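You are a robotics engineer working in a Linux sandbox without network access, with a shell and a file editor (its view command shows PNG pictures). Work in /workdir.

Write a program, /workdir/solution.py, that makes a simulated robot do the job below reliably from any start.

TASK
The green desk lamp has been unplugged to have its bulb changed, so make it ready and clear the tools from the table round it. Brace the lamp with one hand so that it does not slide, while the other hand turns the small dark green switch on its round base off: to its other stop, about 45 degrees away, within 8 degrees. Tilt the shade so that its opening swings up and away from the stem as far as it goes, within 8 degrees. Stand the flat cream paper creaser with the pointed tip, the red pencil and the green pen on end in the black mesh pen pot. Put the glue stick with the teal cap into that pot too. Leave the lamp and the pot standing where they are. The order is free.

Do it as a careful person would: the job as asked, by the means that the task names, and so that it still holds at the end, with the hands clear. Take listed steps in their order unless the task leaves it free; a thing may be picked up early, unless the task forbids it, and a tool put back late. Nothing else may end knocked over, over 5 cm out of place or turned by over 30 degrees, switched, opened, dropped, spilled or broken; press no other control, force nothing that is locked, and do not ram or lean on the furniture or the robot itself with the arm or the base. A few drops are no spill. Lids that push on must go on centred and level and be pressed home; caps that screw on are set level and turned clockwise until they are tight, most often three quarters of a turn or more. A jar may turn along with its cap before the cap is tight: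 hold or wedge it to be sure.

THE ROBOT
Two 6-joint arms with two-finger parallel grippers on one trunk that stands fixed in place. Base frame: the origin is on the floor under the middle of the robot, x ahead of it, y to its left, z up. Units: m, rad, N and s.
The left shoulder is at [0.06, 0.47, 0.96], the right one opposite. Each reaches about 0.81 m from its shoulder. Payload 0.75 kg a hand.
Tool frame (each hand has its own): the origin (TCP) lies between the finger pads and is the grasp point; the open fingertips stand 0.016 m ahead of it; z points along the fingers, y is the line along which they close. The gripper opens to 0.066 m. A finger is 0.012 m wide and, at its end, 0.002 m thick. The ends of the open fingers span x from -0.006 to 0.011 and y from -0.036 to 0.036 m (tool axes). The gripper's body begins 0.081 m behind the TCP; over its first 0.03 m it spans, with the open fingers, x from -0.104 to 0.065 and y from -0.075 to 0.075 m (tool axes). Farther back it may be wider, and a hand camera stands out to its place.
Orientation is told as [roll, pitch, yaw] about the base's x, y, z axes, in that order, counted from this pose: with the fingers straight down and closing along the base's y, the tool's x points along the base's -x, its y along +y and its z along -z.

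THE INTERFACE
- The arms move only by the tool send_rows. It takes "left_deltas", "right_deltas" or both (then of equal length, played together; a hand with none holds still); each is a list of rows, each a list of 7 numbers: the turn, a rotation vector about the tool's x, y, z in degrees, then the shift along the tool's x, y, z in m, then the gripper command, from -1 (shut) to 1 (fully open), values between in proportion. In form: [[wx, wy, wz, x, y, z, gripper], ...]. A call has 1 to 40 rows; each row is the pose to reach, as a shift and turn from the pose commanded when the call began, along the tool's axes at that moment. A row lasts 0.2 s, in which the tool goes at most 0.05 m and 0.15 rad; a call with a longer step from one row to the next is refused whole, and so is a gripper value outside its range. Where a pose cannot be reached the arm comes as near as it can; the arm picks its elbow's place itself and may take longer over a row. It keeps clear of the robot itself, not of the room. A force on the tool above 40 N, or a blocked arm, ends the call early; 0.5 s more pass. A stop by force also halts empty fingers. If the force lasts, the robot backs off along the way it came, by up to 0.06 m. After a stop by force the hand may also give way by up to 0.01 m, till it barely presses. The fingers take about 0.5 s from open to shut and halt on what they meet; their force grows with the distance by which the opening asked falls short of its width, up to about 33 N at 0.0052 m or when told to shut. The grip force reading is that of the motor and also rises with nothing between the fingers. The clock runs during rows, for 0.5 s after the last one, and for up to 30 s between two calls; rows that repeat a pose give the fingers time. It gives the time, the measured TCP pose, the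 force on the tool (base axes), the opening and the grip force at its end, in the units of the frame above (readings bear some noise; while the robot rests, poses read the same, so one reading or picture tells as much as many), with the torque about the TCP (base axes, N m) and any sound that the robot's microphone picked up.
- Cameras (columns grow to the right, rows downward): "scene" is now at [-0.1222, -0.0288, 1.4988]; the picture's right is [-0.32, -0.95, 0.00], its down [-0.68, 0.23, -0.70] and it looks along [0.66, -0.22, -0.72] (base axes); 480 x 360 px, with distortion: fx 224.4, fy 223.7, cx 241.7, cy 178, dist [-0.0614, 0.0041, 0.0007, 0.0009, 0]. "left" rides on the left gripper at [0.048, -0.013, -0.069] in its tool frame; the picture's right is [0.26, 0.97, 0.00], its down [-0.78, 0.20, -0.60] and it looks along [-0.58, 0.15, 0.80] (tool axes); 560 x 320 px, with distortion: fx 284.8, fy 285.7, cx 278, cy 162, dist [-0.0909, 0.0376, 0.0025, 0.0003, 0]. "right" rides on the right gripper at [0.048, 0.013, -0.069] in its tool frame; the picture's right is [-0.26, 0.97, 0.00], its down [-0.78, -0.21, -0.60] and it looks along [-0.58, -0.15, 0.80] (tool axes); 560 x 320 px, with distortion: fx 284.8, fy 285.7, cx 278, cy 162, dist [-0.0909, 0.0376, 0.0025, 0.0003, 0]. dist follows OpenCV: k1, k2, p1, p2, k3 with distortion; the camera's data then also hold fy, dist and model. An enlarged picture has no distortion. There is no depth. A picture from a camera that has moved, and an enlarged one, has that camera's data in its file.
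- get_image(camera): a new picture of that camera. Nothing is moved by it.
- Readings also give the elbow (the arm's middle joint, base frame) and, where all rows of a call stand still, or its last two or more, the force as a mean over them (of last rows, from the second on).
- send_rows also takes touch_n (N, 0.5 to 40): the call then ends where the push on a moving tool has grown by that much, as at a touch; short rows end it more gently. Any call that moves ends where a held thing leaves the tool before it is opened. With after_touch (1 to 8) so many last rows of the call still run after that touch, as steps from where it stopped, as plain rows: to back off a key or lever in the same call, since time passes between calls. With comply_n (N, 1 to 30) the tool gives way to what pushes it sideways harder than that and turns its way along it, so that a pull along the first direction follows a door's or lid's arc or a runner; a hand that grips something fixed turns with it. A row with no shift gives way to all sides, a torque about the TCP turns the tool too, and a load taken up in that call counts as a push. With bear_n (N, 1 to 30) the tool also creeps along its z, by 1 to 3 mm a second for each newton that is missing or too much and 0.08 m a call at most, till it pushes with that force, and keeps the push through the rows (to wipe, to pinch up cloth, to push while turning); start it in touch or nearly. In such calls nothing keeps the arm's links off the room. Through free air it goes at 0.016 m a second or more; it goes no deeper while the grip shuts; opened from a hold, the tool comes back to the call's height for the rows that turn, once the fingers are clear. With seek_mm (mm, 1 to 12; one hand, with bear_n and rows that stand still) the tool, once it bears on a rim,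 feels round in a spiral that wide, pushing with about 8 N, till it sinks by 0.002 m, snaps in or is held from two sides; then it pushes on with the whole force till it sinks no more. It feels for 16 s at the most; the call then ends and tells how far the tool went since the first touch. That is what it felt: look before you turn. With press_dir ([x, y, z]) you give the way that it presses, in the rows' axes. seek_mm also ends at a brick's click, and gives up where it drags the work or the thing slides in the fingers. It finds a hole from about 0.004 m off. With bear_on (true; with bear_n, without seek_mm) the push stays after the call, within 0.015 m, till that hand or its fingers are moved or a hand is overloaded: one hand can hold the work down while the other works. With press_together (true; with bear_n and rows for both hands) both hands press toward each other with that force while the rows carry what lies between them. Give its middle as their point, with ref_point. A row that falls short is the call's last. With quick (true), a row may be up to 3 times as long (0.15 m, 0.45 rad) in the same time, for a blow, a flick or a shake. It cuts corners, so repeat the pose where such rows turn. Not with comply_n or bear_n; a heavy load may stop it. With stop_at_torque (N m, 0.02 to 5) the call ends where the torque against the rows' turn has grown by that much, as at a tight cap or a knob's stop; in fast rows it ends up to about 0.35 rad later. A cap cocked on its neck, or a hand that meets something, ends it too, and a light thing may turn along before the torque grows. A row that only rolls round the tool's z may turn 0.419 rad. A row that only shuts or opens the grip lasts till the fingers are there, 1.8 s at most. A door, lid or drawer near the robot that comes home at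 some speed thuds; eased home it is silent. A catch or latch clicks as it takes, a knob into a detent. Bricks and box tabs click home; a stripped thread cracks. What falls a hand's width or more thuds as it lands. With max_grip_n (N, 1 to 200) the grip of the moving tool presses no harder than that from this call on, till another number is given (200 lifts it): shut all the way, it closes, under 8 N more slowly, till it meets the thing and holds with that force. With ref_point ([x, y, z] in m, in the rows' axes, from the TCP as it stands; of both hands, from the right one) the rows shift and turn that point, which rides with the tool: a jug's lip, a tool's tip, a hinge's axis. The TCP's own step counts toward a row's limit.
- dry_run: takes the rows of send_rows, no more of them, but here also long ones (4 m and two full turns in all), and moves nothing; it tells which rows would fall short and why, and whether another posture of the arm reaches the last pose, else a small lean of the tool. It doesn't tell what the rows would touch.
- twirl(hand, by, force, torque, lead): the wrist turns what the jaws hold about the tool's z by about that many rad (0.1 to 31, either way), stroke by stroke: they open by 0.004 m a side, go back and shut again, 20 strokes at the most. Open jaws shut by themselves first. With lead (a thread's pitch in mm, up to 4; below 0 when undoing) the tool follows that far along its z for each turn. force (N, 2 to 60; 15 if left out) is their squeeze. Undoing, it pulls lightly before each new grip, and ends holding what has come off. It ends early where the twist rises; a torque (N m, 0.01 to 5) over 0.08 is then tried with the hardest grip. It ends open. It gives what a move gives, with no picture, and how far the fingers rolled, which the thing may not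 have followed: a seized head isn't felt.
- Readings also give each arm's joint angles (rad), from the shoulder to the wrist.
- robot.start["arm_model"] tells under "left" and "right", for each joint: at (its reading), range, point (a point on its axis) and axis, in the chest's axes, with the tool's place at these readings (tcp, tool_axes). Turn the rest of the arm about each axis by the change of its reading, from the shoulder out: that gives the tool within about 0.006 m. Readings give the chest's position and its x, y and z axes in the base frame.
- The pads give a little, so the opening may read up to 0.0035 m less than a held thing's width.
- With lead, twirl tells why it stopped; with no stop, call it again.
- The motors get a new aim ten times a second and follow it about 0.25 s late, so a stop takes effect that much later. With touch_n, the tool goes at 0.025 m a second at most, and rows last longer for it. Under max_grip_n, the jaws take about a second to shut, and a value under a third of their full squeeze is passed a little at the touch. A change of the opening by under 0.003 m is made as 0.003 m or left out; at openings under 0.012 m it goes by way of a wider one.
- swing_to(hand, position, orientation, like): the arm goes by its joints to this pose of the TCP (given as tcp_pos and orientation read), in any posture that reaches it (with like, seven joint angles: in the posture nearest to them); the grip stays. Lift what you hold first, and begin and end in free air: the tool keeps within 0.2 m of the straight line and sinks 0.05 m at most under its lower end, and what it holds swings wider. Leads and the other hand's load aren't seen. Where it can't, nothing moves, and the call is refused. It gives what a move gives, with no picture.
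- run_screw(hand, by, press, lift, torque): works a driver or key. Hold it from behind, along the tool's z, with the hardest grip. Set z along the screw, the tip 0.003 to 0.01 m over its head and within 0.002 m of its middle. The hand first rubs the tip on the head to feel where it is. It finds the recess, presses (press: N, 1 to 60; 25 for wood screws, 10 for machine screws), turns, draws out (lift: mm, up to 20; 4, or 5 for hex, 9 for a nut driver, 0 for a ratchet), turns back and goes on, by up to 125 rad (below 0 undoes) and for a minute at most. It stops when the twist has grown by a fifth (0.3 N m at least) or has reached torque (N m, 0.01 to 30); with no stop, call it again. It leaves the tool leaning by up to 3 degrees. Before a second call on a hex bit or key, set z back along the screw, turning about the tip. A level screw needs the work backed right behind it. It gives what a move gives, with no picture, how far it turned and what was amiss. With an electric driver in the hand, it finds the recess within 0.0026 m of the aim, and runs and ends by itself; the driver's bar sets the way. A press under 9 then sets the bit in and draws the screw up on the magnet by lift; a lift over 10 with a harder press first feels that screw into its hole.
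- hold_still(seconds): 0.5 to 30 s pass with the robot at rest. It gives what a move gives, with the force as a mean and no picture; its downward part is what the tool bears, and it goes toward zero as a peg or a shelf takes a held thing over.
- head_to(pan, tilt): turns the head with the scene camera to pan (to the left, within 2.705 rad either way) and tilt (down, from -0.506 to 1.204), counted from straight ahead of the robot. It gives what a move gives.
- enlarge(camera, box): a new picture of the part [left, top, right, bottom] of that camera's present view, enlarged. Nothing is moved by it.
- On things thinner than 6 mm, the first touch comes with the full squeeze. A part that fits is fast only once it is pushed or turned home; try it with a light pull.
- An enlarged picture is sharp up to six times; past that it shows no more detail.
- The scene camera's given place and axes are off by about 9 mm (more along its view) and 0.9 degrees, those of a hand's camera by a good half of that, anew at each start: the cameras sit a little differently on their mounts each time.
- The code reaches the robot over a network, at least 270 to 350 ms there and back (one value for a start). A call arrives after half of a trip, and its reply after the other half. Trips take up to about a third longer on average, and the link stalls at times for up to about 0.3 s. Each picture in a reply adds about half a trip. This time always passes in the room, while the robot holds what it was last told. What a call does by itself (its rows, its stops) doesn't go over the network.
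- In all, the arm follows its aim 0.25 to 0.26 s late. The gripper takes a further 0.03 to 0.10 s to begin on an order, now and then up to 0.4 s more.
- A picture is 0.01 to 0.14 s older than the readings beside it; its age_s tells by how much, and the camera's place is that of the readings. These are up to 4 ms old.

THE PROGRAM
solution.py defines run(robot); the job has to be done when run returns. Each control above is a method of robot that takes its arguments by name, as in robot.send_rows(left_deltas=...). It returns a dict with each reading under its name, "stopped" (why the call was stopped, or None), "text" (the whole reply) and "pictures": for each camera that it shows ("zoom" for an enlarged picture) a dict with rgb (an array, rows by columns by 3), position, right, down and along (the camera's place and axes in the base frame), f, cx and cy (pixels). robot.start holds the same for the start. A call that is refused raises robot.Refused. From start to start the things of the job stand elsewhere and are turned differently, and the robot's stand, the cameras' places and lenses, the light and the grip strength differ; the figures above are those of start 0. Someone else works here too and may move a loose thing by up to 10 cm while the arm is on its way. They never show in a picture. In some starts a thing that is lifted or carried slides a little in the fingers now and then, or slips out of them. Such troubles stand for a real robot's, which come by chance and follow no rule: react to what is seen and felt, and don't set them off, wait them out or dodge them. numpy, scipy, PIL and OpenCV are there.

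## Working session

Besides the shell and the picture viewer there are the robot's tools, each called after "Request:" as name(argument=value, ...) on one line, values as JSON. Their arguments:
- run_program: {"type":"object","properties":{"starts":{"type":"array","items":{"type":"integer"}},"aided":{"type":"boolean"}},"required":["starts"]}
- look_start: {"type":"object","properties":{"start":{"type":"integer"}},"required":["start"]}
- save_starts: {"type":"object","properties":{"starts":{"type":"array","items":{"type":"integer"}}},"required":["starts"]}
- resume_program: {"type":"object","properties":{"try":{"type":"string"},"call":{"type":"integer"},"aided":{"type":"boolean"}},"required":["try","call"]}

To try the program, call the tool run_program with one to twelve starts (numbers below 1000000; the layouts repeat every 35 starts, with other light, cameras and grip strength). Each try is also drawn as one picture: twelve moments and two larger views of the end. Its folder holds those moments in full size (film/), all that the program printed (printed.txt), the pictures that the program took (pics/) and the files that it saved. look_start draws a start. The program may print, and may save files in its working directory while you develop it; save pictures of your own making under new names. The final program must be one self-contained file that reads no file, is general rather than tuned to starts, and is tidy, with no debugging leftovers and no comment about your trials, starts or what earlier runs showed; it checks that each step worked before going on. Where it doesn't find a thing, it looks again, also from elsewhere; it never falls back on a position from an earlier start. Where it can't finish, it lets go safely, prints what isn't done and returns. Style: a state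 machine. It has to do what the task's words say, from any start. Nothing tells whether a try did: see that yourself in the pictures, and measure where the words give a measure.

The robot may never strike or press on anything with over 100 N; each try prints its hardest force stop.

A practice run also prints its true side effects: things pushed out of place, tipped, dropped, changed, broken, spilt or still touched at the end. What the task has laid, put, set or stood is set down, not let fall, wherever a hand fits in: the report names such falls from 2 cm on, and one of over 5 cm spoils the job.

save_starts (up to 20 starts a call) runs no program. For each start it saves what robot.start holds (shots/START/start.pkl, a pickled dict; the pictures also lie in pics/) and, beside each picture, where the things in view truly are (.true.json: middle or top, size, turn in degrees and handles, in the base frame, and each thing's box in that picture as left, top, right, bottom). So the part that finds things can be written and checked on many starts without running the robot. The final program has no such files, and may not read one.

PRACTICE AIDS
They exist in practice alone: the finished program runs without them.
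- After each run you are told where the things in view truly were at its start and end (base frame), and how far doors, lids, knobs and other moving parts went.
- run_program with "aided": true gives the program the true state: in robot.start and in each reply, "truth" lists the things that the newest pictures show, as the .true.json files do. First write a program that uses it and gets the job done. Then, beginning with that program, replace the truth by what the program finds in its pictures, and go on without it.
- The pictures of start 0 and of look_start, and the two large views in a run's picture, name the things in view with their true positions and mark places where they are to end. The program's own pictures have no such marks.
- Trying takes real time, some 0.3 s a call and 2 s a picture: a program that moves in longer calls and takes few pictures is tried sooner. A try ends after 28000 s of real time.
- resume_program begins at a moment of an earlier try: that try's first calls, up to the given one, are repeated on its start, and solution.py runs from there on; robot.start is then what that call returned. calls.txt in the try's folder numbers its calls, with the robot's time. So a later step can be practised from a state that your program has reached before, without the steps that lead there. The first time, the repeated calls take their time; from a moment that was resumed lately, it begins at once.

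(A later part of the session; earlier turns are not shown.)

View /workdir/runs/041_start319/film.png

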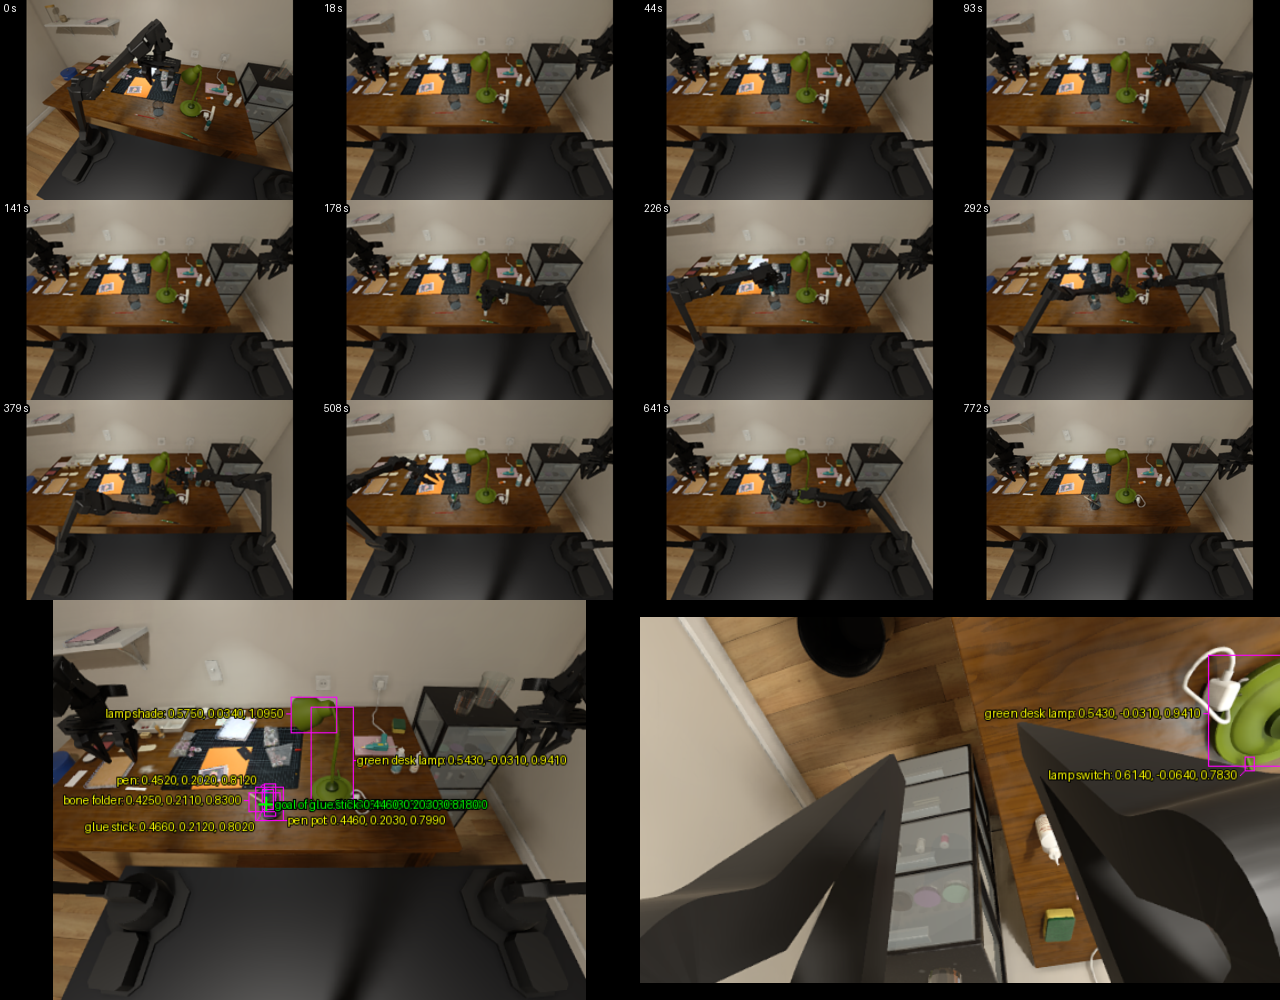

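```bash
cd /workdir && ls runs/041_start319 runs/041_start319/film; ls runs/041_start319/pics | wc -l; cat runs/041_start319/printed.txt; head -c 9000 runs/041_start319/calls.txt; wc -l src/*
```

```text
runs/041_start319:
calls.txt
film
film.png
pics
printed.txt
solution.py

runs/041_start319/film:
00_0s.png
01_18s.png
02_44s.png
03_93s.png
04_141s.png
05_178s.png
06_226s.png
07_292s.png
08_379s.png
09_508s.png
10_641s.png
11_772s.png
242
Setback in take: the fingers missed the paper creaser.
The job is done.
1 7.5 s send_rows
2 8.6 s swing_to
3 10.4 s send_rows
4 11.4 s swing_to
5 12.9 s head_to
6 13.2 s get_image
7 13.6 s enlarge
8 14.1 s enlarge
9 14.5 s enlarge
10 15.0 s enlarge
11 15.4 s enlarge
12 15.9 s enlarge
13 16.4 s enlarge
14 16.8 s enlarge
15 17.9 s enlarge
16 18.4 s enlarge
17 26.2 s send_rows
18 26.5 s get_image
19 27.6 s get_image
20 33.0 s send_rows
21 36.9 s send_rows
22 37.2 s get_image
23 38.1 s get_image
24 43.8 s send_rows
25 44.1 s enlarge
26 44.6 s enlarge
27 45.2 s enlarge
28 58.1 s send_rows
29 58.4 s get_image
30 68.1 s send_rows
31 74.5 s send_rows
32 74.8 s get_image
33 84.2 s send_rows
34 86.2 s send_rows
35 93.1 s send_rows
36 93.3 s get_image
37 100.2 s send_rows
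38 100.5 s get_image
39 106.4 s send_rows
40 106.7 s enlarge
41 107.1 s enlarge
42 107.8 s enlarge
43 123.6 s enlarge
44 140.9 s send_rows
45 146.3 s send_rows
46 146.6 s get_image
47 147.6 s enlarge
48 150.7 s send_rows
49 153.1 s send_rows
50 154.9 s send_rows
51 157.9 s send_rows
52 158.2 s get_image
53 159.2 s enlarge
54 169.5 s send_rows
55 169.8 s get_image
56 170.6 s enlarge
57 174.3 s send_rows
58 176.7 s send_rows
59 178.5 s send_rows
60 181.4 s send_rows
61 188.4 s send_rows
62 188.7 s enlarge
63 189.2 s enlarge
64 189.9 s enlarge
65 194.0 s send_rows
66 201.1 s send_rows
67 201.4 s get_image
68 202.3 s enlarge
69 205.6 s send_rows
70 207.8 s send_rows
71 209.6 s send_rows
72 212.4 s send_rows
73 212.7 s get_image
74 213.5 s enlarge
75 221.3 s send_rows
76 221.6 s get_image
77 222.5 s enlarge
78 225.8 s send_rows
79 228.4 s send_rows
80 228.7 s get_image
81 229.5 s enlarge
82 235.0 s send_rows
83 235.3 s get_image
84 236.2 s enlarge
85 239.4 s send_rows
86 242.1 s send_rows
87 244.7 s send_rows
88 249.1 s send_rows
89 251.8 s send_rows
90 252.1 s get_image
91 257.7 s send_rows
92 258.0 s enlarge
93 258.4 s enlarge
94 259.1 s enlarge
95 260.9 s enlarge
96 265.0 s send_rows
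97 273.9 s send_rows
98 274.9 s send_rows
99 275.2 s get_image
100 275.8 s enlarge
101 282.0 s send_rows
102 284.0 s send_rows
103 285.8 s send_rows
104 292.3 s send_rows
105 292.6 s get_image
106 293.6 s enlarge
107 299.4 s send_rows
108 303.6 s send_rows
109 306.5 s send_rows
110 309.3 s send_rows
111 311.9 s send_rows
112 313.7 s send_rows
113 316.0 s send_rows
114 320.6 s send_rows
115 320.9 s get_image
116 328.6 s send_rows
117 328.9 s enlarge
118 331.2 s send_rows
119 336.1 s send_rows
120 344.0 s send_rows
121 344.2 s enlarge
122 344.7 s enlarge
123 345.4 s enlarge
124 352.8 s send_rows
125 360.4 s send_rows
126 360.7 s get_image
127 361.7 s enlarge
128 366.6 s send_rows
129 368.4 s send_rows
130 370.2 s send_rows
131 379.1 s send_rows
132 380.3 s send_rows
133 380.6 s get_image
134 381.2 s enlarge
135 385.1 s send_rows
136 386.9 s send_rows
137 391.1 s send_rows
138 394.3 s send_rows
139 397.2 s send_rows
140 400.2 s send_rows
141 402.1 s send_rows
142 404.3 s send_rows
143 408.2 s send_rows
144 408.5 s get_image
145 417.7 s send_rows
146 418.0 s enlarge
147 420.4 s send_rows
148 424.2 s send_rows
149 432.0 s send_rows
150 432.3 s enlarge
151 432.7 s enlarge
152 433.4 s enlarge
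153 440.1 s send_rows
154 447.0 s send_rows
155 447.3 s get_image
156 448.2 s enlarge
157 451.5 s send_rows
158 454.1 s send_rows
159 455.9 s send_rows
160 457.7 s send_rows
161 461.0 s send_rows
162 463.8 s send_rows
163 464.1 s get_image
164 465.0 s enlarge
165 476.3 s send_rows
166 477.5 s send_rows
167 477.8 s get_image
168 478.4 s enlarge
169 481.9 s send_rows
170 484.5 s send_rows
171 484.8 s get_image
172 485.4 s enlarge
173 491.2 s send_rows
174 491.5 s get_image
175 492.1 s enlarge
176 495.4 s send_rows
177 498.2 s send_rows
178 501.1 s send_rows
179 508.1 s send_rows
180 510.8 s send_rows
181 511.1 s get_image
182 516.8 s send_rows
183 517.1 s enlarge
184 517.5 s enlarge
185 518.1 s enlarge
186 519.9 s enlarge
187 539.3 s send_rows
188 548.0 s send_rows
189 548.3 s get_image
190 549.3 s enlarge
191 552.5 s send_rows
192 554.3 s send_rows
193 556.1 s send_rows
194 557.9 s send_rows
195 560.3 s send_rows
196 562.1 s send_rows
197 563.9 s hold_still
198 566.7 s send_rows
199 575.5 s send_rows
200 575.8 s enlarge
201 576.2 s enlarge
202 576.9 s enlarge
203 594.0 s send_rows
204 600.1 s send_rows
205 600.4 s get_image
206 601.4 s enlarge
207 604.5 s send_rows
208 606.3 s send_rows
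209 608.2 s send_rows
210 610.6 s send_rows
211 612.4 s send_rows
212 615.6 s send_rows
213 618.5 s send_rows
214 618.8 s get_image
215 619.9 s enlarge
216 631.8 s send_rows
217 632.1 s get_image
218 632.7 s enlarge
219 636.3 s send_rows
220 638.2 s send_rows
221 640.8 s send_rows
222 641.1 s get_image
223 641.7 s enlarge
224 647.5 s send_rows
225 647.8 s get_image
226 648.8 s enlarge
227 652.2 s send_rows
228 656.2 s send_rows
229 658.9 s send_rows
230 667.8 s send_rows
231 669.0 s send_rows
232 674.1 s send_rows
233 674.4 s get_image
234 680.2 s send_rows
235 680.5 s enlarge
236 681.0 s enlarge
237 681.6 s enlarge
238 683.6 s enlarge
239 692.6 s send_rows
240 697.6 s send_rows
241 698.0 s get_image
242 698.9 s enlarge
243 702.4 s send_rows
244 705.2 s send_rows
245 707.0 s send_rows
246 708.8 s send_rows
247 712.5 s send_rows
248 712.8 s get_image
249 713.7 s enlarge
250 726.2 s send_rows
251 729.2 s send_rows
252 729.5 s get_image
253 730.1 s enlarge
254 733.6 s send_rows
255 736.3 s send_rows
256 736.6 s get_image
257 737.2 s enlarge
258 743.0 s send_rows
259 743.4 s get_image
260 744.0 s enlarge
261 748.4 s send_rows
262 751.0 s send_rows
263 753.4 s send_rows
264 760.9 s send_rows
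265 762.9 s send_rows
266 763.2 s get_image
267 768.9 s send_rows
268 769.2 s enlarge
269 769.6 s enlarge
270 770.3 s enlarge
271 772.1 s enlarge
   147 src/10_geometry.py
   351 src/20_views.py
   491 src/30_things.py
   205 src/40_planning.py
   222 src/50_arm.py
   338 src/60_plans.py
   408 src/70_job.py
  2162 total
```

```bash
cd /workdir && ls runs/041_start319/pics | grep png | tr '\n' ' '; echo; cat src/10_geometry.py src/20_views.py
```

```text
000_left.png 000_right.png 000_scene.png 008_scene.png 009_zoom.png 010_zoom.png 011_zoom.png 012_zoom.png 013_zoom.png 014_zoom.png 015_zoom.png 016_zoom.png 017_zoom.png 018_zoom.png 022_left.png 023_left.png 027_right.png 028_right.png 032_zoom.png 033_zoom.png 034_zoom.png 037_left.png 042_left.png 048_right.png 051_right.png 054_zoom.png 055_zoom.png 056_zoom.png 057_zoom.png 062_right.png 063_zoom.png 069_right.png 070_zoom.png 074_right.png 075_zoom.png 083_zoom.png 084_zoom.png 085_zoom.png 089_left.png 090_zoom.png 096_left.png 097_zoom.png 099_left.png 100_zoom.png 104_left.png 105_zoom.png 107_left.png 108_zoom.png 115_left.png 118_zoom.png 119_zoom.png 120_zoom.png 121_zoom.png 126_left.png 127_zoom.png 133_right.png 134_zoom.png 144_right.png 147_zoom.png 151_zoom.png 152_zoom.png 153_zoom.png 157_right.png 158_zoom.png 165_left.png 166_zoom.png 177_left.png 179_zoom.png 184_zoom.png 185_zoom.png 186_zoom.png 190_left.png 191_zoom.png 198_left.png 199_zoom.png 203_left.png 204_zoom.png 207_left.png 208_zoom.png 210_left.png 211_zoom.png 218_left.png 220_zoom.png 221_zoom.png 222_zoom.png 223_zoom.png 227_right.png 228_zoom.png 239_zoom.png 240_zoom.png 241_zoom.png 244_right.png 245_zoom.png 254_right.png 255_zoom.png 257_right.png 258_zoom.png 263_right.png 264_zoom.png 266_right.png 267_zoom.png 274_left.png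 277_zoom.png 278_zoom.png 279_zoom.png 280_zoom.png 283_left.png 284_zoom.png 290_left.png 291_zoom.png 295_left.png 296_zoom.png 299_left.png 300_zoom.png 302_left.png 303_zoom.png 309_left.png 312_zoom.png 313_zoom.png 314_zoom.png 315_zoom.png 
"""Make the desk lamp ready and put the tools round it into the pen pot.

The parts, in order: geometry and kinematics; pictures and the calibration of arms and cameras
against the table's grain; outlines of the things and their search in the pictures; keeping clear;
moving; planning the steps; and the state machine (Job) that does the steps and checks each of them.
"""

from functools import cached_property, partial
from types import SimpleNamespace

import cv2
import numpy as np
from scipy.ndimage import binary_propagation, distance_transform_edt, label, map_coordinates
from scipy.spatial.transform import Rotation

TABLE = 0.75
UP = np.array([0.0, 0.0, 1.0])
FINGERS_DOWN = np.diag([-1.0, 1.0, -1.0])
SIDES = {"left": 1, "right": -1}
MAX_OPENING, EMPTY = 0.066, 0.002
# In tool axes: the middle of the fingers' ends, their two corners, and where the pads hold a thing.
FINGERTIP = np.array([0.0035, 0.0, 0.016])
FINGERTIP_CORNERS = FINGERTIP + np.outer([-0.005, 0.005], [1, 0, 0])
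PADS = np.array([0.0035, 0.0, 0.011])


class Trouble(Exception):
    """A step did not work; the state machine decides how to go on."""


# ---------------------------------------------------------------- geometry

def unit(v):
    v = np.asarray(v, float)
    return v / np.linalg.norm(v, axis=-1, keepdims=True)


def length(v):
    return np.linalg.norm(v, axis=-1)


def turn(rotvec):
    rotvec = np.array(rotvec, float)
    return Rotation.from_rotvec(rotvec.reshape(-1, 3)).as_matrix().reshape(rotvec.shape + (3,))


def turn_vector(matrix):
    return Rotation.from_matrix(matrix).as_rotvec()


def about_y(angle):
    return turn(np.multiply.outer(angle, [0.0, 1.0, 0.0]))


def about_z(angle):
    return turn(np.multiply.outer(angle, UP))


def heading(angle):
    """Level unit vector(s) at this bearing."""
    return np.stack([np.cos(angle), np.sin(angle), np.zeros_like(angle)], -1)


def bearing(v):
    return np.arctan2(v[..., 1], v[..., 0])


def leaning(towards, tilt, roll):
    """Tool axes with the fingers tilted from straight down towards a bearing, then rolled."""
    return about_z(towards) @ about_y(-np.asarray(tilt)) @ FINGERS_DOWN @ about_z(roll)


def relative(origin, axes, point, point_axes):
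    """A pose as seen from a frame."""
    return np.einsum("...i,...ij->...j", point - origin, axes), np.swapaxes(axes, -1, -2) @ point_axes


def combinations(*ranges):
    return [grid.ravel() for grid in np.meshgrid(*ranges, indexing="ij")]


def at_height(point, z):
    return np.array([point[0], point[1], z])


def ring(centre, radius, count=48):
    return centre + radius * heading(np.linspace(0, 2 * np.pi, count, endpoint=False))


# ---------------------------------------------------------------- kinematics

UPPER_ARM, FOREARM, HAND, ARM_BEND = 0.3059, 0.300, 0.1998, 0.196
# With the elbow any straighter, the joints' friction reads as a large force on the tool.
WRIST_REACH = 0.588
# The wrist's pitch is kept positive, so that no path crosses its singularity.
JOINT_LOW = np.array([-1.2, -1.2, 0.12, -2.92, 0.2, -2.85])
JOINT_HIGH = np.array([1.9, 1.185, 2.9, 2.92, 2.12, 2.85])
HOME = np.array([0.0, -0.335, 1.585, 0.0, 1.9, 0.0])


def shoulder(side):
    return np.array([0.06, 0.47 * side, 0.96])


def forward(side, q):
    """TCP, tool axes, elbow and forearm axes for joint angles (one set or many)."""
    q = np.asarray(q, float)
    base = about_z(-side * q[..., 0])
    elbow = shoulder(side) + UPPER_ARM * (base @ about_y(q[..., 1] + ARM_BEND))[..., 2]
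    forearm = base @ about_y(q[..., 1] + q[..., 2]) @ about_z(-side * q[..., 3])
    axes = forearm @ about_y(q[..., 4]) @ about_z(-side * q[..., 5])
    return elbow + FOREARM * forearm[..., 2] + HAND * axes[..., 2], axes, elbow, forearm


def inverse(side, tcp, axes):
    """Joint angles for tool poses, and how far (rad) they stay within their limits."""
    wrist = tcp - HAND * axes[..., 2] - shoulder(side)
    span = np.clip(length(wrist), 0.05, UPPER_ARM + FOREARM - 1e-6)
    slope = np.arctan2(length(wrist[..., :2]), wrist[..., 2])
    upper = slope - np.arccos((UPPER_ARM ** 2 + span ** 2 - FOREARM ** 2) / (2 * UPPER_ARM * span))
    lower = slope + np.arccos((FOREARM ** 2 + span ** 2 - UPPER_ARM ** 2) / (2 * FOREARM * span))
    rest = np.swapaxes(about_z(bearing(wrist)) @ about_y(lower), -1, -2) @ axes
    q = np.stack([-side * bearing(wrist), upper - ARM_BEND, lower - upper + ARM_BEND,
                  -side * np.arctan2(rest[..., 1, 2], rest[..., 0, 2]),
                  np.arccos(np.clip(rest[..., 2, 2], -1, 1)),
                  -side * np.arctan2(rest[..., 2, 1], -rest[..., 2, 0])], -1)
    room = np.minimum(q - JOINT_LOW, JOINT_HIGH - q).min(-1)
    return q, np.minimum(room, 5 * (WRIST_REACH - length(wrist)))


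def wrist_room(side, q):
    """How far the wrist is from where the arm can't be steered: over the shoulder, or at full stretch."""
    tcp, axes, _, _ = forward(side, q)
    wrist = tcp - HAND * axes[..., 2] - shoulder(side)
    return np.minimum(length(wrist[..., :2]) - 0.07, WRIST_REACH + 0.04 - length(wrist))


def joint_loads(side, q):
    """Rough torque of the arm's weight on joints 2 to 5."""
    tcp, axes, elbow, forearm = forward(side, q)
    wrist = tcp - HAND * axes[:, 2]
    pitch = heading(np.pi / 2 - side * q[0])
    weights = [(6.5, tcp - 0.1 * axes[:, 2]), (7.5, 0.4 * elbow + 0.6 * wrist), (8.0, (shoulder(side) + elbow) / 2)]
    joints = [(shoulder(side), pitch, 3), (elbow, pitch, 2), (wrist, -side * forearm[:, 2], 1),
              (wrist, forearm[:, 1], 1)]
    return np.array([sum(np.cross(axis, at - point)[2] * -weight for weight, at in weights[:count])
                     for point, axis, count in joints])


# ---------------------------------------------------------------- pictures

PIXEL = 0.001


class View:
    """A picture with its camera's lens and calibrated pose."""

    def __init__(self, picture, position, axes, clear=None):
        self.picture, self.position, self.axes = picture, position, axes
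        self.rgb = picture["rgb"]
        self.size = np.array(self.rgb.shape[1::-1])
        self.focal = np.array([picture["f"], picture.get("fy", picture["f"])])
        self.centre = np.array([picture["cx"], picture["cy"]])
        self.dist = np.array(picture.get("dist", np.zeros(5)), float)
        self.clear = np.ones(self.rgb.shape[:2], np.uint8) if clear is None else clear

    @cached_property
    def colours(self):
        return colour_maps(self.rgb, self.clear > 0)

    @cached_property
    def edges(self):
        """For each pixel, the way across the edges there as a vector at twice its angle; NaN where it is unseen."""
        down, right = np.gradient(np.log(blur(self.rgb, 0.8) + 10), axis=(0, 1))
        terms = right ** 2 - down ** 2, 2 * right * down, right ** 2 + down ** 2
        cosine, sine, total = (blur(term.mean(-1), 1.3) for term in terms)
        vectors = np.dstack([cosine, sine]) / (total[..., None] + 0.0004)
        return np.where(self.clear[..., None] > 0, vectors, np.float32("nan"))

    def project(self, points):
        local = (points - self.position) @ self.axes
        depth = np.maximum(local[..., 2], 1e-4)
        x, y = np.clip(local[..., 0] / depth, -1.6, 1.6), np.clip(local[..., 1] / depth, -1.6, 1.6)
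        k1, k2, p1, p2, k3 = self.dist
        r2 = x * x + y * y
        gain = 1 + r2 * (k1 + r2 * (k2 + r2 * k3))
        bent = [x * gain + 2 * p1 * x * y + p2 * (r2 + 2 * x * x), y * gain + p1 * (r2 + 2 * y * y) + 2 * p2 * x * y]
        return np.stack(bent, -1) * self.focal + self.centre

    def colour_at(self, points, colour):
        """How well the picture fits a colour (or one for each column) at a 2-D array of points."""
        pixels = self.project(points).astype(np.float32)
        pixels[(pixels[..., 1] < 0) | (pixels[..., 1] > self.size[1] - 1)] = -1e5
        pixels[..., 1] += colour * self.size[1]
        return cv2.remap(self.colours.reshape(-1, self.size[0]), pixels, None, cv2.INTER_LINEAR, borderValue=np.nan)

    def edges_along(self, loops):
        """How well the picture's edges follow rows of points that form closed curves, from -1 to 1 at each point."""
        pixels = self.project(loops)
        x, y = np.moveaxis(unit(np.roll(pixels, 1, 1) - np.roll(pixels, -1, 1) + 1e-9), -1, 0)
        edges = cv2.remap(self.edges, pixels.astype(np.float32), None, cv2.INTER_LINEAR, borderValue=(np.nan, np.nan))
        return edges[..., 0] * (y * y - x * x) - 2 * edges[..., 1] * x * y

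    def outline(self, points):
        """The outline of a convex solid in the picture."""
        ahead = points[(points - self.position) @ self.axes[:, 2] > 0.004]
        return cv2.convexHull(np.round(self.project(ahead)).astype(np.int32)) if len(ahead) > 2 else None

    def hide(self, solids):
        """Mark what lies behind these convex solids as unseen."""
        for outline in map(self.outline, solids):
            if outline is not None:
                cv2.fillConvexPoly(self.clear, outline, 0)
        return self

    def unmasked(self):
        return View(self.picture, self.position, self.axes)

    def local_rays(self, pixels):
        lens = np.array([[self.focal[0], 0, self.centre[0]], [0, self.focal[1], self.centre[1]], [0, 0, 1]])
        flat = cv2.undistortPoints(np.array(pixels, float).reshape(-1, 1, 2), lens, self.dist).reshape(-1, 2)
        return np.c_[flat, np.ones(len(flat))]

    def on_level(self, pixels, z):
        return meet_level(self.position, self.local_rays(pixels) @ self.axes.T, z)

    def resample(self, points, image=None):
        """The picture's colours at a 2-D array of points, and which of them are seen."""
        pixels = np.concatenate([self.project(points[k:k + 20]).astype(np.float32) for k in range(0, len(points), 20)])
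        image = self.rgb if image is None else image
        return (cv2.remap(image, pixels, None, cv2.INTER_LINEAR, borderMode=cv2.BORDER_REPLICATE),
                cv2.remap(self.clear, pixels, None, cv2.INTER_NEAREST) > 0)


def meet_level(origin, rays, z):
    return origin + rays * ((z - origin[2]) / rays[..., 2:])


def camera_axes(picture):
    return turn(turn_vector(np.array([picture["right"], picture["down"], picture["along"]]).T))


def level_grid(low, high, z):
    """Points of a level patch: rows run along x, columns along y."""
    x, y = np.meshgrid(*[np.arange(start, end - 1e-6, PIXEL) for start, end in zip(low, high)], indexing="ij")
    return np.stack([x, y, np.full_like(x, z)], -1).astype(np.float32)


def blur(image, sigma):
    return cv2.GaussianBlur(image.astype(np.float32), (0, 0), sigma)


def shrink(mask, size):
    return cv2.erode(mask.astype(np.uint8), np.ones((size, size), np.uint8)) > 0


def wooden(image, warmth=1.14):
    r, g, b = np.moveaxis(blur(image, 1.2), -1, 0)
    return (r > 1.06 * g) & (r > warmth * b) & (r > 18) & (r < 2.8 * g)


def ramp(value, low, high):
    return np.clip((value - low) / (high - low), 0, 1)


LAMP_GREEN, DARK_GREEN, RED, PEN_GREEN, TEAL, WHITE, BLACK, GREY = range(8)


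def colour_maps(image, seen):
    """How well each pixel fits each of the colours above, from 0 to 1; NaN where it is unseen."""
    r, g, b = np.moveaxis(np.log(blur(image, 0.8) + 4), -1, 0)
    green, blue = g - r, b - g
    wood = (green < -0.25) & (green > -0.8) & (blue < -0.45) & seen
    level = np.median(r[wood]) if wood.mean() > 0.03 else 4.75
    lit = ramp(g - level, -1.9, -1.4)
    pale = ramp(np.abs(green), 0.3, 0.15) * ramp(np.abs(blue), 0.45, 0.25)
    maps = np.array([
        ramp(green, -0.22, -0.02) * ramp(blue, -0.3, -0.55) * lit,
        ramp(green, 0.15, 0.45) * ramp(blue, -0.3, -0.55),
        ramp(blue - green, 0.1, 0.6) * ramp(green, -0.2, -0.4),
        ramp(green, -0.05, 0.25) * ramp(blue, -1.0, -0.75) * ramp(blue, 0.0, -0.15) * lit,
        ramp(green, 0.2, 0.5) * ramp(blue, -0.45, -0.28) * lit,
        ramp(b - level, -0.55, 0.75) * pale,
        ramp(r - level, 0.15, -0.85),
        ramp(b - r, -0.7, 0.0) * ramp(g - level, 0.7, 0.3)], np.float32)
    return np.where(seen, maps, np.float32("nan"))


def grain(image, seen):
    """The wood's grain with even contrast, and where there is wood."""
    mask = shrink(wooden(image) & seen, 5)
    grey = np.log(image.astype(np.float32) @ np.float32([0.5, 0.4, 0.1]) + 5) * mask
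    band = mask * (blur(grey, 1) / (blur(mask, 1) + 1e-4) - blur(grey, 4) / (blur(mask, 4) + 1e-4))
    return band / np.sqrt(blur(band * band, 10) + 1e-5), mask


class TableMap(View):
    """Enlarged scene pictures, stitched into what that camera would see looking straight down."""

    LOW, HIGH = np.array([0.15, -0.55]), np.array([0.85, 0.60])

    def __init__(self, views):
        self.points = level_grid(self.LOW, self.HIGH, TABLE)
        position, self.scene_axes = views[0].position, views[0].axes
        total, weight = 0, 0
        for view in views:
            image, seen = view.resample(self.points)
            share = cv2.distanceTransform(seen.astype(np.uint8), cv2.DIST_L2, 3).clip(0, 200)
            total, weight = total + image * share[..., None], weight + share
        row, column = (position[:2] - self.LOW) / PIXEL
        picture = {"rgb": (total / np.maximum(weight, 1e-3)[..., None]).astype(np.uint8),
                   "f": (position[2] - TABLE) / PIXEL, "cx": column, "cy": row}
        super().__init__(picture, position, np.array([[0, 1, 0], [1, 0, 0], [0, 0, -1.0]]),
                         (weight > 0).astype(np.uint8))
        self.grain, self.wood = grain(self.rgb, weight > 0)

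    def cell(self, point):
        index = np.round((np.asarray(point)[..., :2] - self.LOW) / PIXEL).astype(int)
        return np.clip(index, 0, np.array(self.clear.shape) - 1)

    def scene_rays(self, points):
        return (points - self.position) @ self.scene_axes

    def match(self, view, scene_pose, reach, tolerance):
        """Pixels of a hand picture whose grain is found in the map, with the scene camera's rays to it."""
        (top, left), (bottom, right) = self.cell(view.position - 0.4), self.cell(view.position + 0.4)
        points = self.points[top:bottom, left:right]

        def corrected(map_points):
            return meet_level(scene_pose[0], self.scene_rays(map_points) @ scene_pose[1].T, TABLE)

        image, seen = view.resample(corrected(points))
        distance = length(points - view.position)
        band, mask = grain(image, seen & (distance < min(0.48, 3.0 * (view.position[2] - TABLE))))
        padded = np.pad(self.grain, reach)[top:, left:]
        half = 24 if mask.sum() > 20000 else 15
        step = int(np.clip(np.sqrt(mask.sum() / 150), 7, 24))
        found = []
        for i in range(half, band.shape[0] - half, step):
            for j in range(half, band.shape[1] - half, step):
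                patch = np.s_[i - half:i + half + 1, j - half:j + half + 1]
                if mask[patch].mean() < 0.6:
                    continue
                window = padded[i - half:i + half + 1 + 2 * reach, j - half:j + half + 1 + 2 * reach]
                fit = cv2.matchTemplate(window, band[patch], cv2.TM_CCOEFF_NORMED)
                _, best, _, (col, row) = cv2.minMaxLoc(fit)
                if best > 0.33 and 0 < col < 2 * reach and 0 < row < 2 * reach:
                    shift = [row - reach + peak(*fit[row - 1:row + 2, col]),
                             col - reach + peak(*fit[row, col - 1:col + 2]), 0]
                    found.append((points[i, j], points[i, j] + PIXEL * np.array(shift)))
        if len(found) < 12:
            return None
        expected, actual = np.array(found).transpose(1, 0, 2)
        _, agree = cv2.findHomography(expected[:, :2] / PIXEL, actual[:, :2] / PIXEL, cv2.RANSAC, tolerance / PIXEL)
        if agree is None or agree.sum() < max(12, 0.2 * len(found)):
            return None
        agree = agree.ravel() > 0
        return view.local_rays(view.project(corrected(expected[agree]))), self.scene_rays(actual[agree])


def peak(before, best, after):
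    return 0.5 * (before - after) / (before - 2 * best + after - 1e-9)


# ---------------------------------------------------------------- calibration

# Outline of the two open fingertips as the right hand's camera sees them (tool axes).
FINGER_OUTLINES = np.array([
    [(15.3, -49.1, -20), (8.2, -32.1, 16), (-1.7, -32.2, 16), (-7.2, -30.6, -20)],
    [(-17.4, 37.2, -20), (-1.4, 32.7, 16), (8.5, 32.9, 16), (14.6, 51.6, -20)]]) / 1000


class Calibration:
    """Running estimate of what the readings get wrong.

    It holds the pose error of the scene camera and, for each arm, the joints' zero errors, their
    sag under load and the pose error of the hand camera. Each hand picture that is matched with
    the table map refines it; the joints' play at that moment is estimated along with it.
    """

    SCENE_SPREAD = [0.012] * 3 + [0.01] * 3
    ARM_SPREAD = [0.015, 0.015, 0.02, 0.04, 0.03, 0.08] + [0.002, 0.003, 0.006, 0.006] + [0.005] * 3 + [0.006] * 3
    PLAY = np.array([0.002, 0.0015, 0.002, 0.002, 0.003, 0.0025])

    def __init__(self):
        self.state = np.zeros(6 + 2 * len(self.ARM_SPREAD))
        self.information = np.diag(np.array(self.SCENE_SPREAD + 2 * self.ARM_SPREAD) ** -2.0)
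        self.play = {side: np.zeros(6) for side in SIDES.values()}
        self.matches = {side: 0 for side in SIDES.values()}
        self.mount = {}

    def part(self, side):
        start = 6 + (side < 0) * len(self.ARM_SPREAD)
        return slice(start, start + len(self.ARM_SPREAD))

    def scene_pose(self, position, axes, state=None):
        error = (self.state if state is None else state)[:6]
        return position + axes @ error[:3], axes @ turn(error[3:])

    def scene_view(self, picture):
        return View(picture, *self.scene_pose(np.array(picture["position"]), camera_axes(picture)))

    def joint_errors(self, side, q, state=None, play=None):
        error = (self.state if state is None else state)[self.part(side)]
        return error[:6] + np.r_[0, error[6:10] * joint_loads(side, q), 0] + (self.play[side] if play is None else play)

    def camera_in_tool(self, side, state=None):
        error = (self.state if state is None else state)[self.part(side)]
        position, axes = self.mount[side]
        return position + error[10:13], turn(error[13:]) @ axes

    def hand_pose(self, side, q, state=None, play=None):
        tcp, axes, _, _ = forward(side, q + self.joint_errors(side, q, state, play))
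        position, lens_axes = self.camera_in_tool(side, state)
        return tcp + axes @ position, axes @ lens_axes

    def update(self, side, misfit):
        """Gauss-Newton steps on misfit(state, play), weighed against what is known so far."""
        count = len(self.state)
        prior = np.zeros((count + 6, count + 6))
        prior[:count, :count], prior[count:, count:] = self.information, np.diag(self.PLAY ** -2)
        start = np.r_[self.state, np.zeros(6)]
        active = np.r_[:6, self.part(side), count:count + 6]
        z = start.copy()
        for _ in range(3):
            residual = misfit(z[:count], z[count:])
            slope = np.zeros((len(residual), len(z)))
            for k in active:
                nudged = z + 1e-6 * (np.arange(len(z)) == k)
                slope[:, k] = (misfit(nudged[:count], nudged[count:]) - residual) / 1e-6
            total = prior + slope.T @ slope
            z = z - np.linalg.solve(total, prior @ (z - start) + slope.T @ residual)
        information = np.linalg.inv(np.linalg.inv(total)[:count, :count])
        return z[:count], z[count:], information, (z - start) @ prior @ (z - start)

    def register(self, side, q, picture, clear, table, scene_picture):
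        """Match a hand picture with the map and learn from it. Tells whether that worked."""
        state, play = self.state, self.play[side]
        scene = np.array(scene_picture["position"]), camera_axes(scene_picture)
        stages = [(14, 0.0015, [0]), (5, 0.001, [0])]
        if self.matches[side] < 2:
            stages.insert(0, (55, 0.002, [0] if self.matches[side] else np.arange(-0.12, 0.13, 0.04)))
        for reach, tolerance, rolls in stages:
            views = [View(picture, *self.hand_pose(side, q + roll * np.eye(6)[5], state, play), clear)
                     for roll in rolls]
            found = [table.match(view, self.scene_pose(*scene, state), reach, tolerance) for view in views]
            if not any(found):
                return False
            hand_rays, scene_rays = max(filter(None, found), key=lambda pairs: len(pairs[0]))
            noise = np.array([0.0004, 0.0007]) * np.sqrt(max(1, len(hand_rays) / 12))

            def misfit(state, play):
                position, axes = self.hand_pose(side, q, state, play)
                origin, scene_axes = self.scene_pose(*scene, state)
                by_hand = meet_level(position, hand_rays @ axes.T, TABLE)
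                gap = by_hand - meet_level(origin, scene_rays @ scene_axes.T, TABLE)
                return (gap[:, :2] / noise).ravel()

            state, play, information, surprise = self.update(side, misfit)
        if surprise > 120:
            return False
        self.state, self.play[side], self.information = state, play, information
        self.matches[side] += 1
        return True

    def fit_fingertips(self, side, picture):
        """Find where the hand camera sits from the outline of the open fingers."""
        red = blur(np.log(picture["rgb"][..., 0] + 10.0), 0.8)
        view = View(picture, *self.mount[side])
        corners = FINGER_OUTLINES * [1, -side, 1]
        points = np.concatenate([np.linspace(finger[k], finger[k + 1], n)[1:-1]
                                 for finger in corners for k, n in enumerate((22, 10, 22))])
        along = np.concatenate([np.tile(finger[k + 1] - finger[k], (n - 2, 1))
                                for finger in corners for k, n in enumerate((22, 10, 22))])
        outward = -side * unit(view.project(points + 0.01 * along) - view.project(points)) @ [[0, -1], [1, 0]]

        def sharpness(shifts, width):
            pixels = view.project(points - shifts[:, None])
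            return np.tanh(2 * (sample(red, pixels + width * outward) - sample(red, pixels - width * outward))).mean(1)

        shift = np.zeros(3)
        for span, step, width in ((0.016, 0.001, 3.0), (0.0015, 0.00025, 1.2)):
            shifts = shift + np.array(combinations(*[np.arange(-span, span + step / 2, step)] * 3)).T
            edge = np.concatenate([sharpness(some, width) for some in np.array_split(shifts, 20)])
            shift = shifts[edge.argmax()]
        if edge.max() < 0.35:
            return
        seen = view.project(corners.reshape(-1, 3) - shift)

        def misfit(state, _):
            placed = View(picture, *self.camera_in_tool(side, state))
            return ((placed.project(corners.reshape(-1, 3)) - seen) / 2.5).ravel()

        self.state, _, self.information, _ = self.update(side, misfit)


def sample(image, pixels):
    return map_coordinates(image, [pixels[..., 1], pixels[..., 0]], order=1, mode="nearest")
```

```bash
cd /workdir && cat src/70_job.py
```

```text
# ---------------------------------------------------------------- the job

class Job:
    """The state machine. Each state is a method that returns the next state, or None at the end."""

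    ATTEMPTS = 7
    CLOSE_ENOUGH = {"switch": np.radians(6), "shade": np.radians(4)}

    def __init__(self, robot):
        self.rig = Rig(robot)
        self.desk = Desk(self.rig)
        self.lamp, self.pot, self.arms = self.desk.lamp, self.desk.pot, self.desk.arms
        self.tools = {tool.name: tool for tool in self.desk.tools}
        # The glue stick goes first: it stands near the lamp and is easily knocked over.
        self.attempts = dict.fromkeys(["glue stick", "switch", "shade", "pen", "paper creaser", "pencil"], 0)
        self.task, self.plan, self.grasp = None, None, None
        self.failed, self.setbacks = None, 0

    def run(self):
        state = self.calibrate
        while state:
            try:
                state = state()
            except Trouble as trouble:
                print(f"Setback in {state.__name__}: {trouble}.")
                self.failed, self.setbacks = state, self.setbacks + 1
                state = self.recover if self.setbacks < 6 else self.give_up if self.setbacks == 6 else self.report

    @property
    def tool(self):
        return self.tools.get(self.task)

    def done(self, task):
        if task in self.tools:
            return self.tools[task].place == "pot" and not self.pot.lost
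        return self.lamp.angles[task] < self.CLOSE_ENOUGH[task]

    # Moves and looks that several states use

    def go(self, arm, q):
        """Move through free air."""
        arm.follow(self.desk.space(arm).route(arm.joints(), q), 0.25)

    def carry(self, q):
        arm, grip = self.grasp.arm, self.grasp.grip
        space = self.desk.space(arm, None, self.tool, grip)
        arm.follow(space.route(arm.joints(), q, partial(self.desk.drop_risk, arm, grip)), 0.18)

    def withdraw(self, arm):
        """Let go, and take the hand away from what it worked on and out of the scene camera's view."""
        if arm.holds():
            arm.set_opening(arm.opening() + GOING)
        arm.back_off()
        if travel(arm.joints(), HOME) > 0.05:
            self.go(arm, HOME)
        if not arm.anchored:
            arm.anchor()

    def look(self, arm, target, distance, direction):
        self.go(arm, self.desk.plan_look(arm, np.array(target), distance, direction).q[0])
        if arm.opening() < MAX_OPENING - 0.01:
            arm.set_opening(MAX_OPENING)
        if not self.rig.calibration.matches[arm.side]:
            self.rig.calibration.fit_fingertips(arm.side, self.rig.picture(arm.name))
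        return self.rig.hand_look(arm)

    def look_round(self, find):
        """Look with the hands' cameras from one place after another, till find(views) succeeds."""
        places, distance = ((0.4, 0.35, 0.2), (0.4, 0.08, 0.0), (0.62, 0.15, 0.3)), 0.36 if self.lamp.found else 0.58
        for arm in self.arms:
            found = any(find([self.look(arm, (x, y * arm.side, TABLE), distance, (ahead, -0.4 * arm.side, -1))])
                        for x, y, ahead in places)
            self.withdraw(arm)
            if found:
                return True
        return False

    def pot_close_up(self):
        return self.rig.close_up([ring(self.pot.centre, 0.14), ring(self.pot.centre + 0.2 * UP, 0.08)])

    def part_close_up(self, part):
        if part == "switch":
            return self.rig.close_up(ring(self.lamp.frame()[0] + 0.02 * UP, 0.11))
        return self.rig.close_up(ring(self.lamp.part_frame("shade")[0] - 0.05 * UP, 0.15))

    def locate(self, tool, table_views, pot_views=()):
        """Decide from the pictures whether a tool is on the table or in the pot. Tells whether it was seen."""
        outside = tool.sight_on_table(table_views)
        plain = min(outside.clarity, outside.seen) > 0.5 and length((outside.centre - self.pot.centre)[:2]) > Pot.RADIUS
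        # Glare can wash a tool's colour out, so a faint trace will do where it lay before.
        if not plain and tool.place == "table" and evidence(table_views, tool.outline, tool.centre, tool.axes)[0] > 0.2:
            return True
        inside = None if plain and tool.place == "table" else tool.sight_in_pot(pot_views or table_views, self.pot)
        if plain and (inside is None or outside.clarity > inside.clarity + 0.2):
            tool.put("table", outside.centre, outside.axes)
        elif pot_views and inside.clarity > (0.2 if tool.place == "pot" else 0.3):
            tool.put("pot", inside.centre, inside.axes)
        else:
            tool.place = None
        return tool.place is not None

    def fresh_table(self):
        self.desk.table = TableMap(self.rig.tiles([0.17, 0.72], [-0.5, 0.0, 0.5]))
        return self.desk.table

    def find_lamp(self, views):
        views = views + [self.part_close_up("shade") if self.lamp.found
                         else self.rig.calibration.scene_view(self.rig.overview)]
        if not self.lamp.find(views) and not self.look_round(lambda more: self.lamp.find(more + views)):
            raise Trouble("the lamp is not to be seen")

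    def track_lamp(self, table):
        """Tells whether the base and the shade are both seen about where they were."""
        shade = self.part_close_up("shade")
        return self.lamp.track([table, shade]) and self.lamp.measure("shade", [shade])

    def survey(self, hand_views=(), pot_view=None):
        """Find the lamp, the pot and the tools again, those in the pot only if there is a view into it."""
        table, stood = self.fresh_table(), self.pot.centre
        if not (self.desk.clutter and self.track_lamp(table)):
            self.find_lamp([table, *hand_views])
            self.lamp.measure("shade", [self.part_close_up("shade")])
        self.pot.lost = not (self.pot.find([table]) or self.pot.find([table], True) or self.look_round(self.pot.find))
        if self.pot.lost:
            raise Trouble("the pot is not to be seen")
        pot_views = [self.pot_close_up(), pot_view] if pot_view else []
        for tool in self.desk.tools:
            if tool.place == "pot" and not pot_view:
                tool.centre = tool.centre + self.pot.centre - stood
            elif not self.locate(tool, [table] + pot_views[1:] * (tool.place != "table"), pot_views) and hand_views:
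                self.locate(tool, hand_views)

    def survey_with_pot(self):
        arm = min(self.arms, key=lambda arm: length(shoulder(arm.side) - self.pot.centre))
        self.withdraw(self.desk.other(arm))
        view = self.look(arm, self.pot.centre + 0.08 * UP, 0.27, (0, -0.35 * arm.side, -1))
        self.withdraw(arm)
        self.survey(pot_view=view)

    def sight_lamp(self, arm, low):
        """Look at the lamp from close by, at its base if low. Gives by how much it seems shifted to that hand."""
        before = self.lamp.place.copy()
        hand, scene = self.rig.hand_look(arm), self.part_close_up("switch")
        if not self.lamp.track([scene]) or length((self.lamp.place - before)[:2]) > 0.012:
            raise Trouble("the lamp has been moved")
        if low:
            self.lamp.track([scene, hand])
        return self.lamp.offset(hand, 0.002 if low else 0.005)

    def sight_grip(self, more_points=np.zeros((0, 3))):
        """See how the tool lies in the fingers now. Gives the scene camera's view."""
        arm, tool = self.grasp.arm, self.tool
        if not arm.holds():
            raise Trouble(f"the {tool.name} is no longer in the fingers")
        hand = self.rig.hand_look(arm).unmasked()
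        tcp, axes = arm.pose()
        scene = self.rig.close_up(np.r_[ring(tcp + axes @ self.grasp.grip[0], 0.13), more_points])
        found = tool.sight_in_grip(scene, hand, tcp, axes, self.grasp.grip)
        if length(tool.balls(found.centre, found.axes) - tool.balls(*self.held_pose())).max() > 0.006:
            self.grasp.grip = relative(tcp, axes, found.centre, found.axes)
        return scene

    def held_pose(self):
        tcp, axes = self.grasp.arm.pose()
        return tcp + axes @ self.grasp.grip[0], axes @ self.grasp.grip[1]

    def sight_grip_and_pot(self):
        scene = self.sight_grip(ring(self.pot.centre, 0.14))
        if not self.pot.find([scene]) and not self.pot.hidden(scene):
            raise Trouble("the pot is not to be seen")

    def lower(self, tcp):
        """Lower the held tool along the planned way. Gives where its foot is then seen, from the pot's middle."""
        arm = self.grasp.arm
        arm.way_out = [self.plan.tcps[0] - tcp]
        arm.line(tcp, self.plan.axes, 0.06, free=False)
        self.sight_grip_and_pot()
        self.tool.put("hand", *self.held_pose())
        return self.tool.end(-1) - self.pot.centre

    # States: getting ready and choosing

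    def calibrate(self):
        """Map the table and match each hand's pictures with it: one from afar, then two from near the lamp."""
        calibration, looks = self.rig.calibration, []
        for arm in self.arms:
            arm.follow([arm.joints(), HOME], free=False)
            arm.anchor()
        self.rig.map_table()
        for near in (False, True):
            self.find_lamp([self.fresh_table()])
            x, y, _ = self.lamp.frame()[0]
            for arm in self.arms:
                side = arm.side
                aims = [((x, y + 0.07 * side), (-0.1, -0.8 * side)), ((x - 0.07, y + 0.05 * side), (0.7, -0.2 * side))]
                for target, slant in aims if near else [((0.36, 0.32 * side), (0.15, 0))]:
                    view = self.look(arm, (*target, TABLE), 0.3, (*slant, -1))
                    looks.append((view, side, arm.read_joints(), calibration.play[side]))
                self.withdraw(arm)
        if not all(calibration.matches.values()):
            raise Trouble("a hand's pictures don't match the table")
        views = [View(view.picture, *calibration.hand_pose(side, q, play=play), view.clear)
                 for view, side, q, play in looks]
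        self.survey(views)
        self.desk.note_surroundings(views)
        return self.choose

    def review(self):
        for arm in self.arms:
            self.withdraw(arm)
        self.survey()
        return self.choose

    def choose(self):
        """Take the next task in order; one that keeps failing lets the others go first."""
        left = [task for task, count in self.attempts.items() if count < self.ATTEMPTS and not self.done(task)]
        if not left:
            return self.report
        self.task, self.setbacks = min(left, key=lambda task: self.attempts[task] // 3), 0
        self.attempts[self.task] += 1
        if self.tool is None:
            return self.brace
        return self.reach if self.tool.place else self.search

    def search(self):
        tool = self.tool
        self.survey_with_pot()
        if not tool.place and not self.look_round(partial(self.locate, tool)):
            self.attempts[self.task] += 2
            raise Trouble(f"the {tool.name} is not to be seen")
        return self.reach if tool.place == "table" else self.choose

    # States: the lamp

    def brace(self):
        self.plan = self.desk.plan_braced_push(self.task)
        brace, planned = self.plan.brace, self.lamp.frame()[0]
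        arm = brace.arm
        arm.set_opening(0.045)
        self.go(arm, brace.q[0])
        shift = self.sight_lamp(arm, low=True) + self.lamp.frame()[0] - planned
        arm.way_out = [-HOVER * brace.axes[:, 2]]
        arm.line(brace.tcps[-1] + shift, brace.axes, settle=True)
        arm.set_opening(0.0)
        if not 0.005 < arm.opening() < 0.018:
            raise Trouble("the fingers missed the stem")
        return self.push

    def push(self):
        push, arm = self.plan.push, self.plan.push.arm
        arm.set_opening(0.0)
        self.go(arm, push.q[0])
        shift = self.sight_lamp(arm, low=self.task == "switch")
        tcps = self.desk.push_path(self.task, push.axes[None], push.offsets[None], push.overlaps[None], 5)[0][0] + shift
        q = solve_line(arm.side, tcps, push.axes)[0]
        arm.way_out = [-HOVER * push.axes[:, 2]]
        arm.line(tcps[1], push.axes, settle=True)
        arm.way_out.insert(0, 2.5 * PUSHES[self.task][1] * unit(tcps[2] - tcps[-1]))
        arm.press_along(np.r_[q[3:], q[-1:]])
        arm.back_off()
        return self.check_part

    def check_part(self):
        """Measure the part's angle; unless it is seen at its stop, look at it again along its hinge."""
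        arm, part = self.plan.push.arm, self.task
        hand = self.rig.hand_look(arm)
        self.withdraw(arm)
        if not (self.lamp.measure(part, [hand, self.part_close_up(part)]) and self.done(part)):
            self.withdraw(self.desk.other(arm))
            pivot, hinge = self.lamp.part_frame(part)[0], self.lamp.hinge(part)
            hand = self.look(arm, pivot, 0.22, np.sign(hinge @ (pivot - shoulder(arm.side))) * hinge - 0.7 * UP)
            self.withdraw(arm)
            self.lamp.measure(part, [hand, self.part_close_up(part)])
        return self.review

    # States: the tools

    def reach(self):
        tool = self.tool
        self.grasp = self.desk.plan_grasp(tool)
        arm = self.grasp.arm
        arm.set_opening(self.grasp.opening)
        self.go(arm, self.grasp.q[0])
        hand, scene = self.rig.hand_look(arm), self.rig.close_up(ring(tool.centre, 0.13))
        found = tool.sight_nearby([hand, hand, scene])
        if found.clarity < 0.45:
            tool.place = None
            # Together the two views tell whether it stands or lies.
            if tool.stands:
                self.locate(tool, [hand, scene])
            raise Trouble(f"the {tool.name} is not where it was")
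        as_planned = length(found.centre - tool.centre) < 0.015
        tool.put("table", found.centre, found.axes)
        if as_planned:
            return self.take
        self.withdraw(arm)
        return self.choose

    def take(self):
        tool, arm = self.tool, self.grasp.arm
        tcp, axes = hand_for(self.grasp.grip, tool.centre, tool.axes)
        arm.way_out = [-HOVER * axes[:, 2]]
        arm.line(tcp - 0.008 * axes[:, 2] + 0.002 * UP, axes, settle=True)
        arm.line(tcp - 0.002 * UP * (tool.thickness < 0.012), axes, 0.03, free=False)
        if arm.force()[2] > 10:
            arm.line(arm.pose()[0], free=False)
        arm.set_opening(0.0)
        if not tool.thickness - 0.005 < arm.opening() < tool.width + 0.004 or not arm.holds():
            raise Trouble(f"the fingers missed the {tool.name}")
        tool.place, arm.way_out = "hand", self.desk.plan_lift(arm, tool, self.grasp.grip)
        arm.back_off()
        self.sight_grip()
        return self.put_down if self.grasp.takers else self.aim

    def aim(self):
        """Bring the tool over the pot, and keep correcting till both are seen where the plan has them."""
        tool, arm, near = self.tool, self.grasp.arm, None
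        for _ in range(5):
            self.plan = best_of(self.desk.gentlest_insert(arm, tool, self.grasp.grip, finely=True, near=near),
                                f"there is no way into the pot with the {tool.name}")
            pot, grip, near = self.pot.centre, self.grasp.grip, self.plan.q[0]
            self.carry(near)
            self.sight_grip_and_pot()
            slid = length(tool.balls(*grip) - tool.balls(*self.grasp.grip)).max()
            if length(self.pot.centre - pot) < 0.008 and slid < 0.008:
                foot = self.plan.axes.T @ (self.plan.feet - self.plan.tcps[3])
                moved = self.grasp.grip[0] + self.grasp.grip[1] @ grip[1].T @ (foot - grip[0]) - foot
                self.plan.tcps = self.plan.tcps + self.pot.centre - pot - self.plan.axes @ moved
                self.plan.feet = self.plan.feet + self.pot.centre - pot
                return self.enter
        raise Trouble(f"the {tool.name} doesn't stay over the pot")

    def enter(self):
        """Go only just past the rim at first: a foot that has caught on something would lever the pot over."""
        plan = self.plan
        self.grasp.arm.line(plan.tcps[0] - 0.01 * plan.upward, plan.axes, settle=True)
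        meant = plan.feet + plan.tcps[1] - plan.tcps[3] - self.pot.centre
        if length((self.lower(plan.tcps[1]) - meant) / [0.01, 0.01, 0.006]) > 1:
            raise Trouble(f"the {self.tool.name} did not pass the pot's mouth freely")
        return self.insert

    def insert(self):
        foot = self.lower(self.plan.tcps[3])
        if length(foot[:2]) > Pot.RADIUS - 0.002 or TABLE + foot[2] > self.plan.feet[2] + 0.018:
            raise Trouble(f"the {self.tool.name} did not go down into the pot")
        return self.release

    def release(self):
        tool, arm, plan = self.tool, self.grasp.arm, self.plan
        tool.place = "pot"
        arm.way_out = [plan.tcps[5] - plan.tcps[4], 0.04 * UP]
        arm.set_opening(tool.width + GOING)
        arm.back_off()
        return self.check_pot

    def check_pot(self):
        self.survey_with_pot()
        return self.choose

    def put_down(self):
        tool, arm, takers = self.tool, self.grasp.arm, self.grasp.takers
        self.grasp.takers = ()
        plan = best_of(self.desk.plan_put_down(arm, tool, self.grasp.grip, takers),
                       f"there is no room to lay the {tool.name} down")
        self.carry(plan.q[-1])
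        self.sight_grip()
        tcp, axes = hand_for(self.grasp.grip, plan.centre, plan.tool_axes)
        arm.line(tcp + 0.015 * UP, axes, settle=True)
        arm.way_out = [0.06 * UP]
        arm.line(tcp, axes, 0.03, free=False)
        tool.put("table", plan.centre, plan.tool_axes)
        arm.way_out = [-HOVER * axes[:, 2]]
        arm.set_opening(tool.width + GOING)
        return self.review

    # States: setbacks and the end

    def recover(self):
        """Set down what is held, come clear of everything and look afresh."""
        self.rig.call("hold_still", seconds=1.0)
        if self.tool and self.tool.place == "hand":
            if self.grasp.arm.holds():
                self.grasp.arm.back_off()
                lay_down = self.grasp.takers or self.failed == self.put_down or self.setbacks > 2
                return self.put_down if lay_down else self.aim
            self.tool.place = None
        return self.review if self.desk.clutter else self.calibrate

    def give_up(self):
        for arm in self.arms:
            if self.tool and self.tool.place == "hand" and arm is self.grasp.arm:
                tcp, axes = arm.pose()
                lowest = (tcp + self.tool.balls(*self.grasp.grip)[:, :3] @ axes.T)[:, 2].min()
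                arm.line(tcp - (lowest - TABLE - self.tool.thickness / 2) * UP, speed=0.04, free=False)
                self.tool.place, arm.way_out = None, [0.08 * UP]
            self.withdraw(arm)
        return self.report

    def report(self):
        undone = [f"the {task} is not {'in the pot' if task in self.tools else 'at its stop'}"
                  for task in self.attempts if not self.done(task)]
        print("Not done: " + "; ".join(undone) + "." if undone else "The job is done.")


def run(robot):
    Job(robot).run()
```

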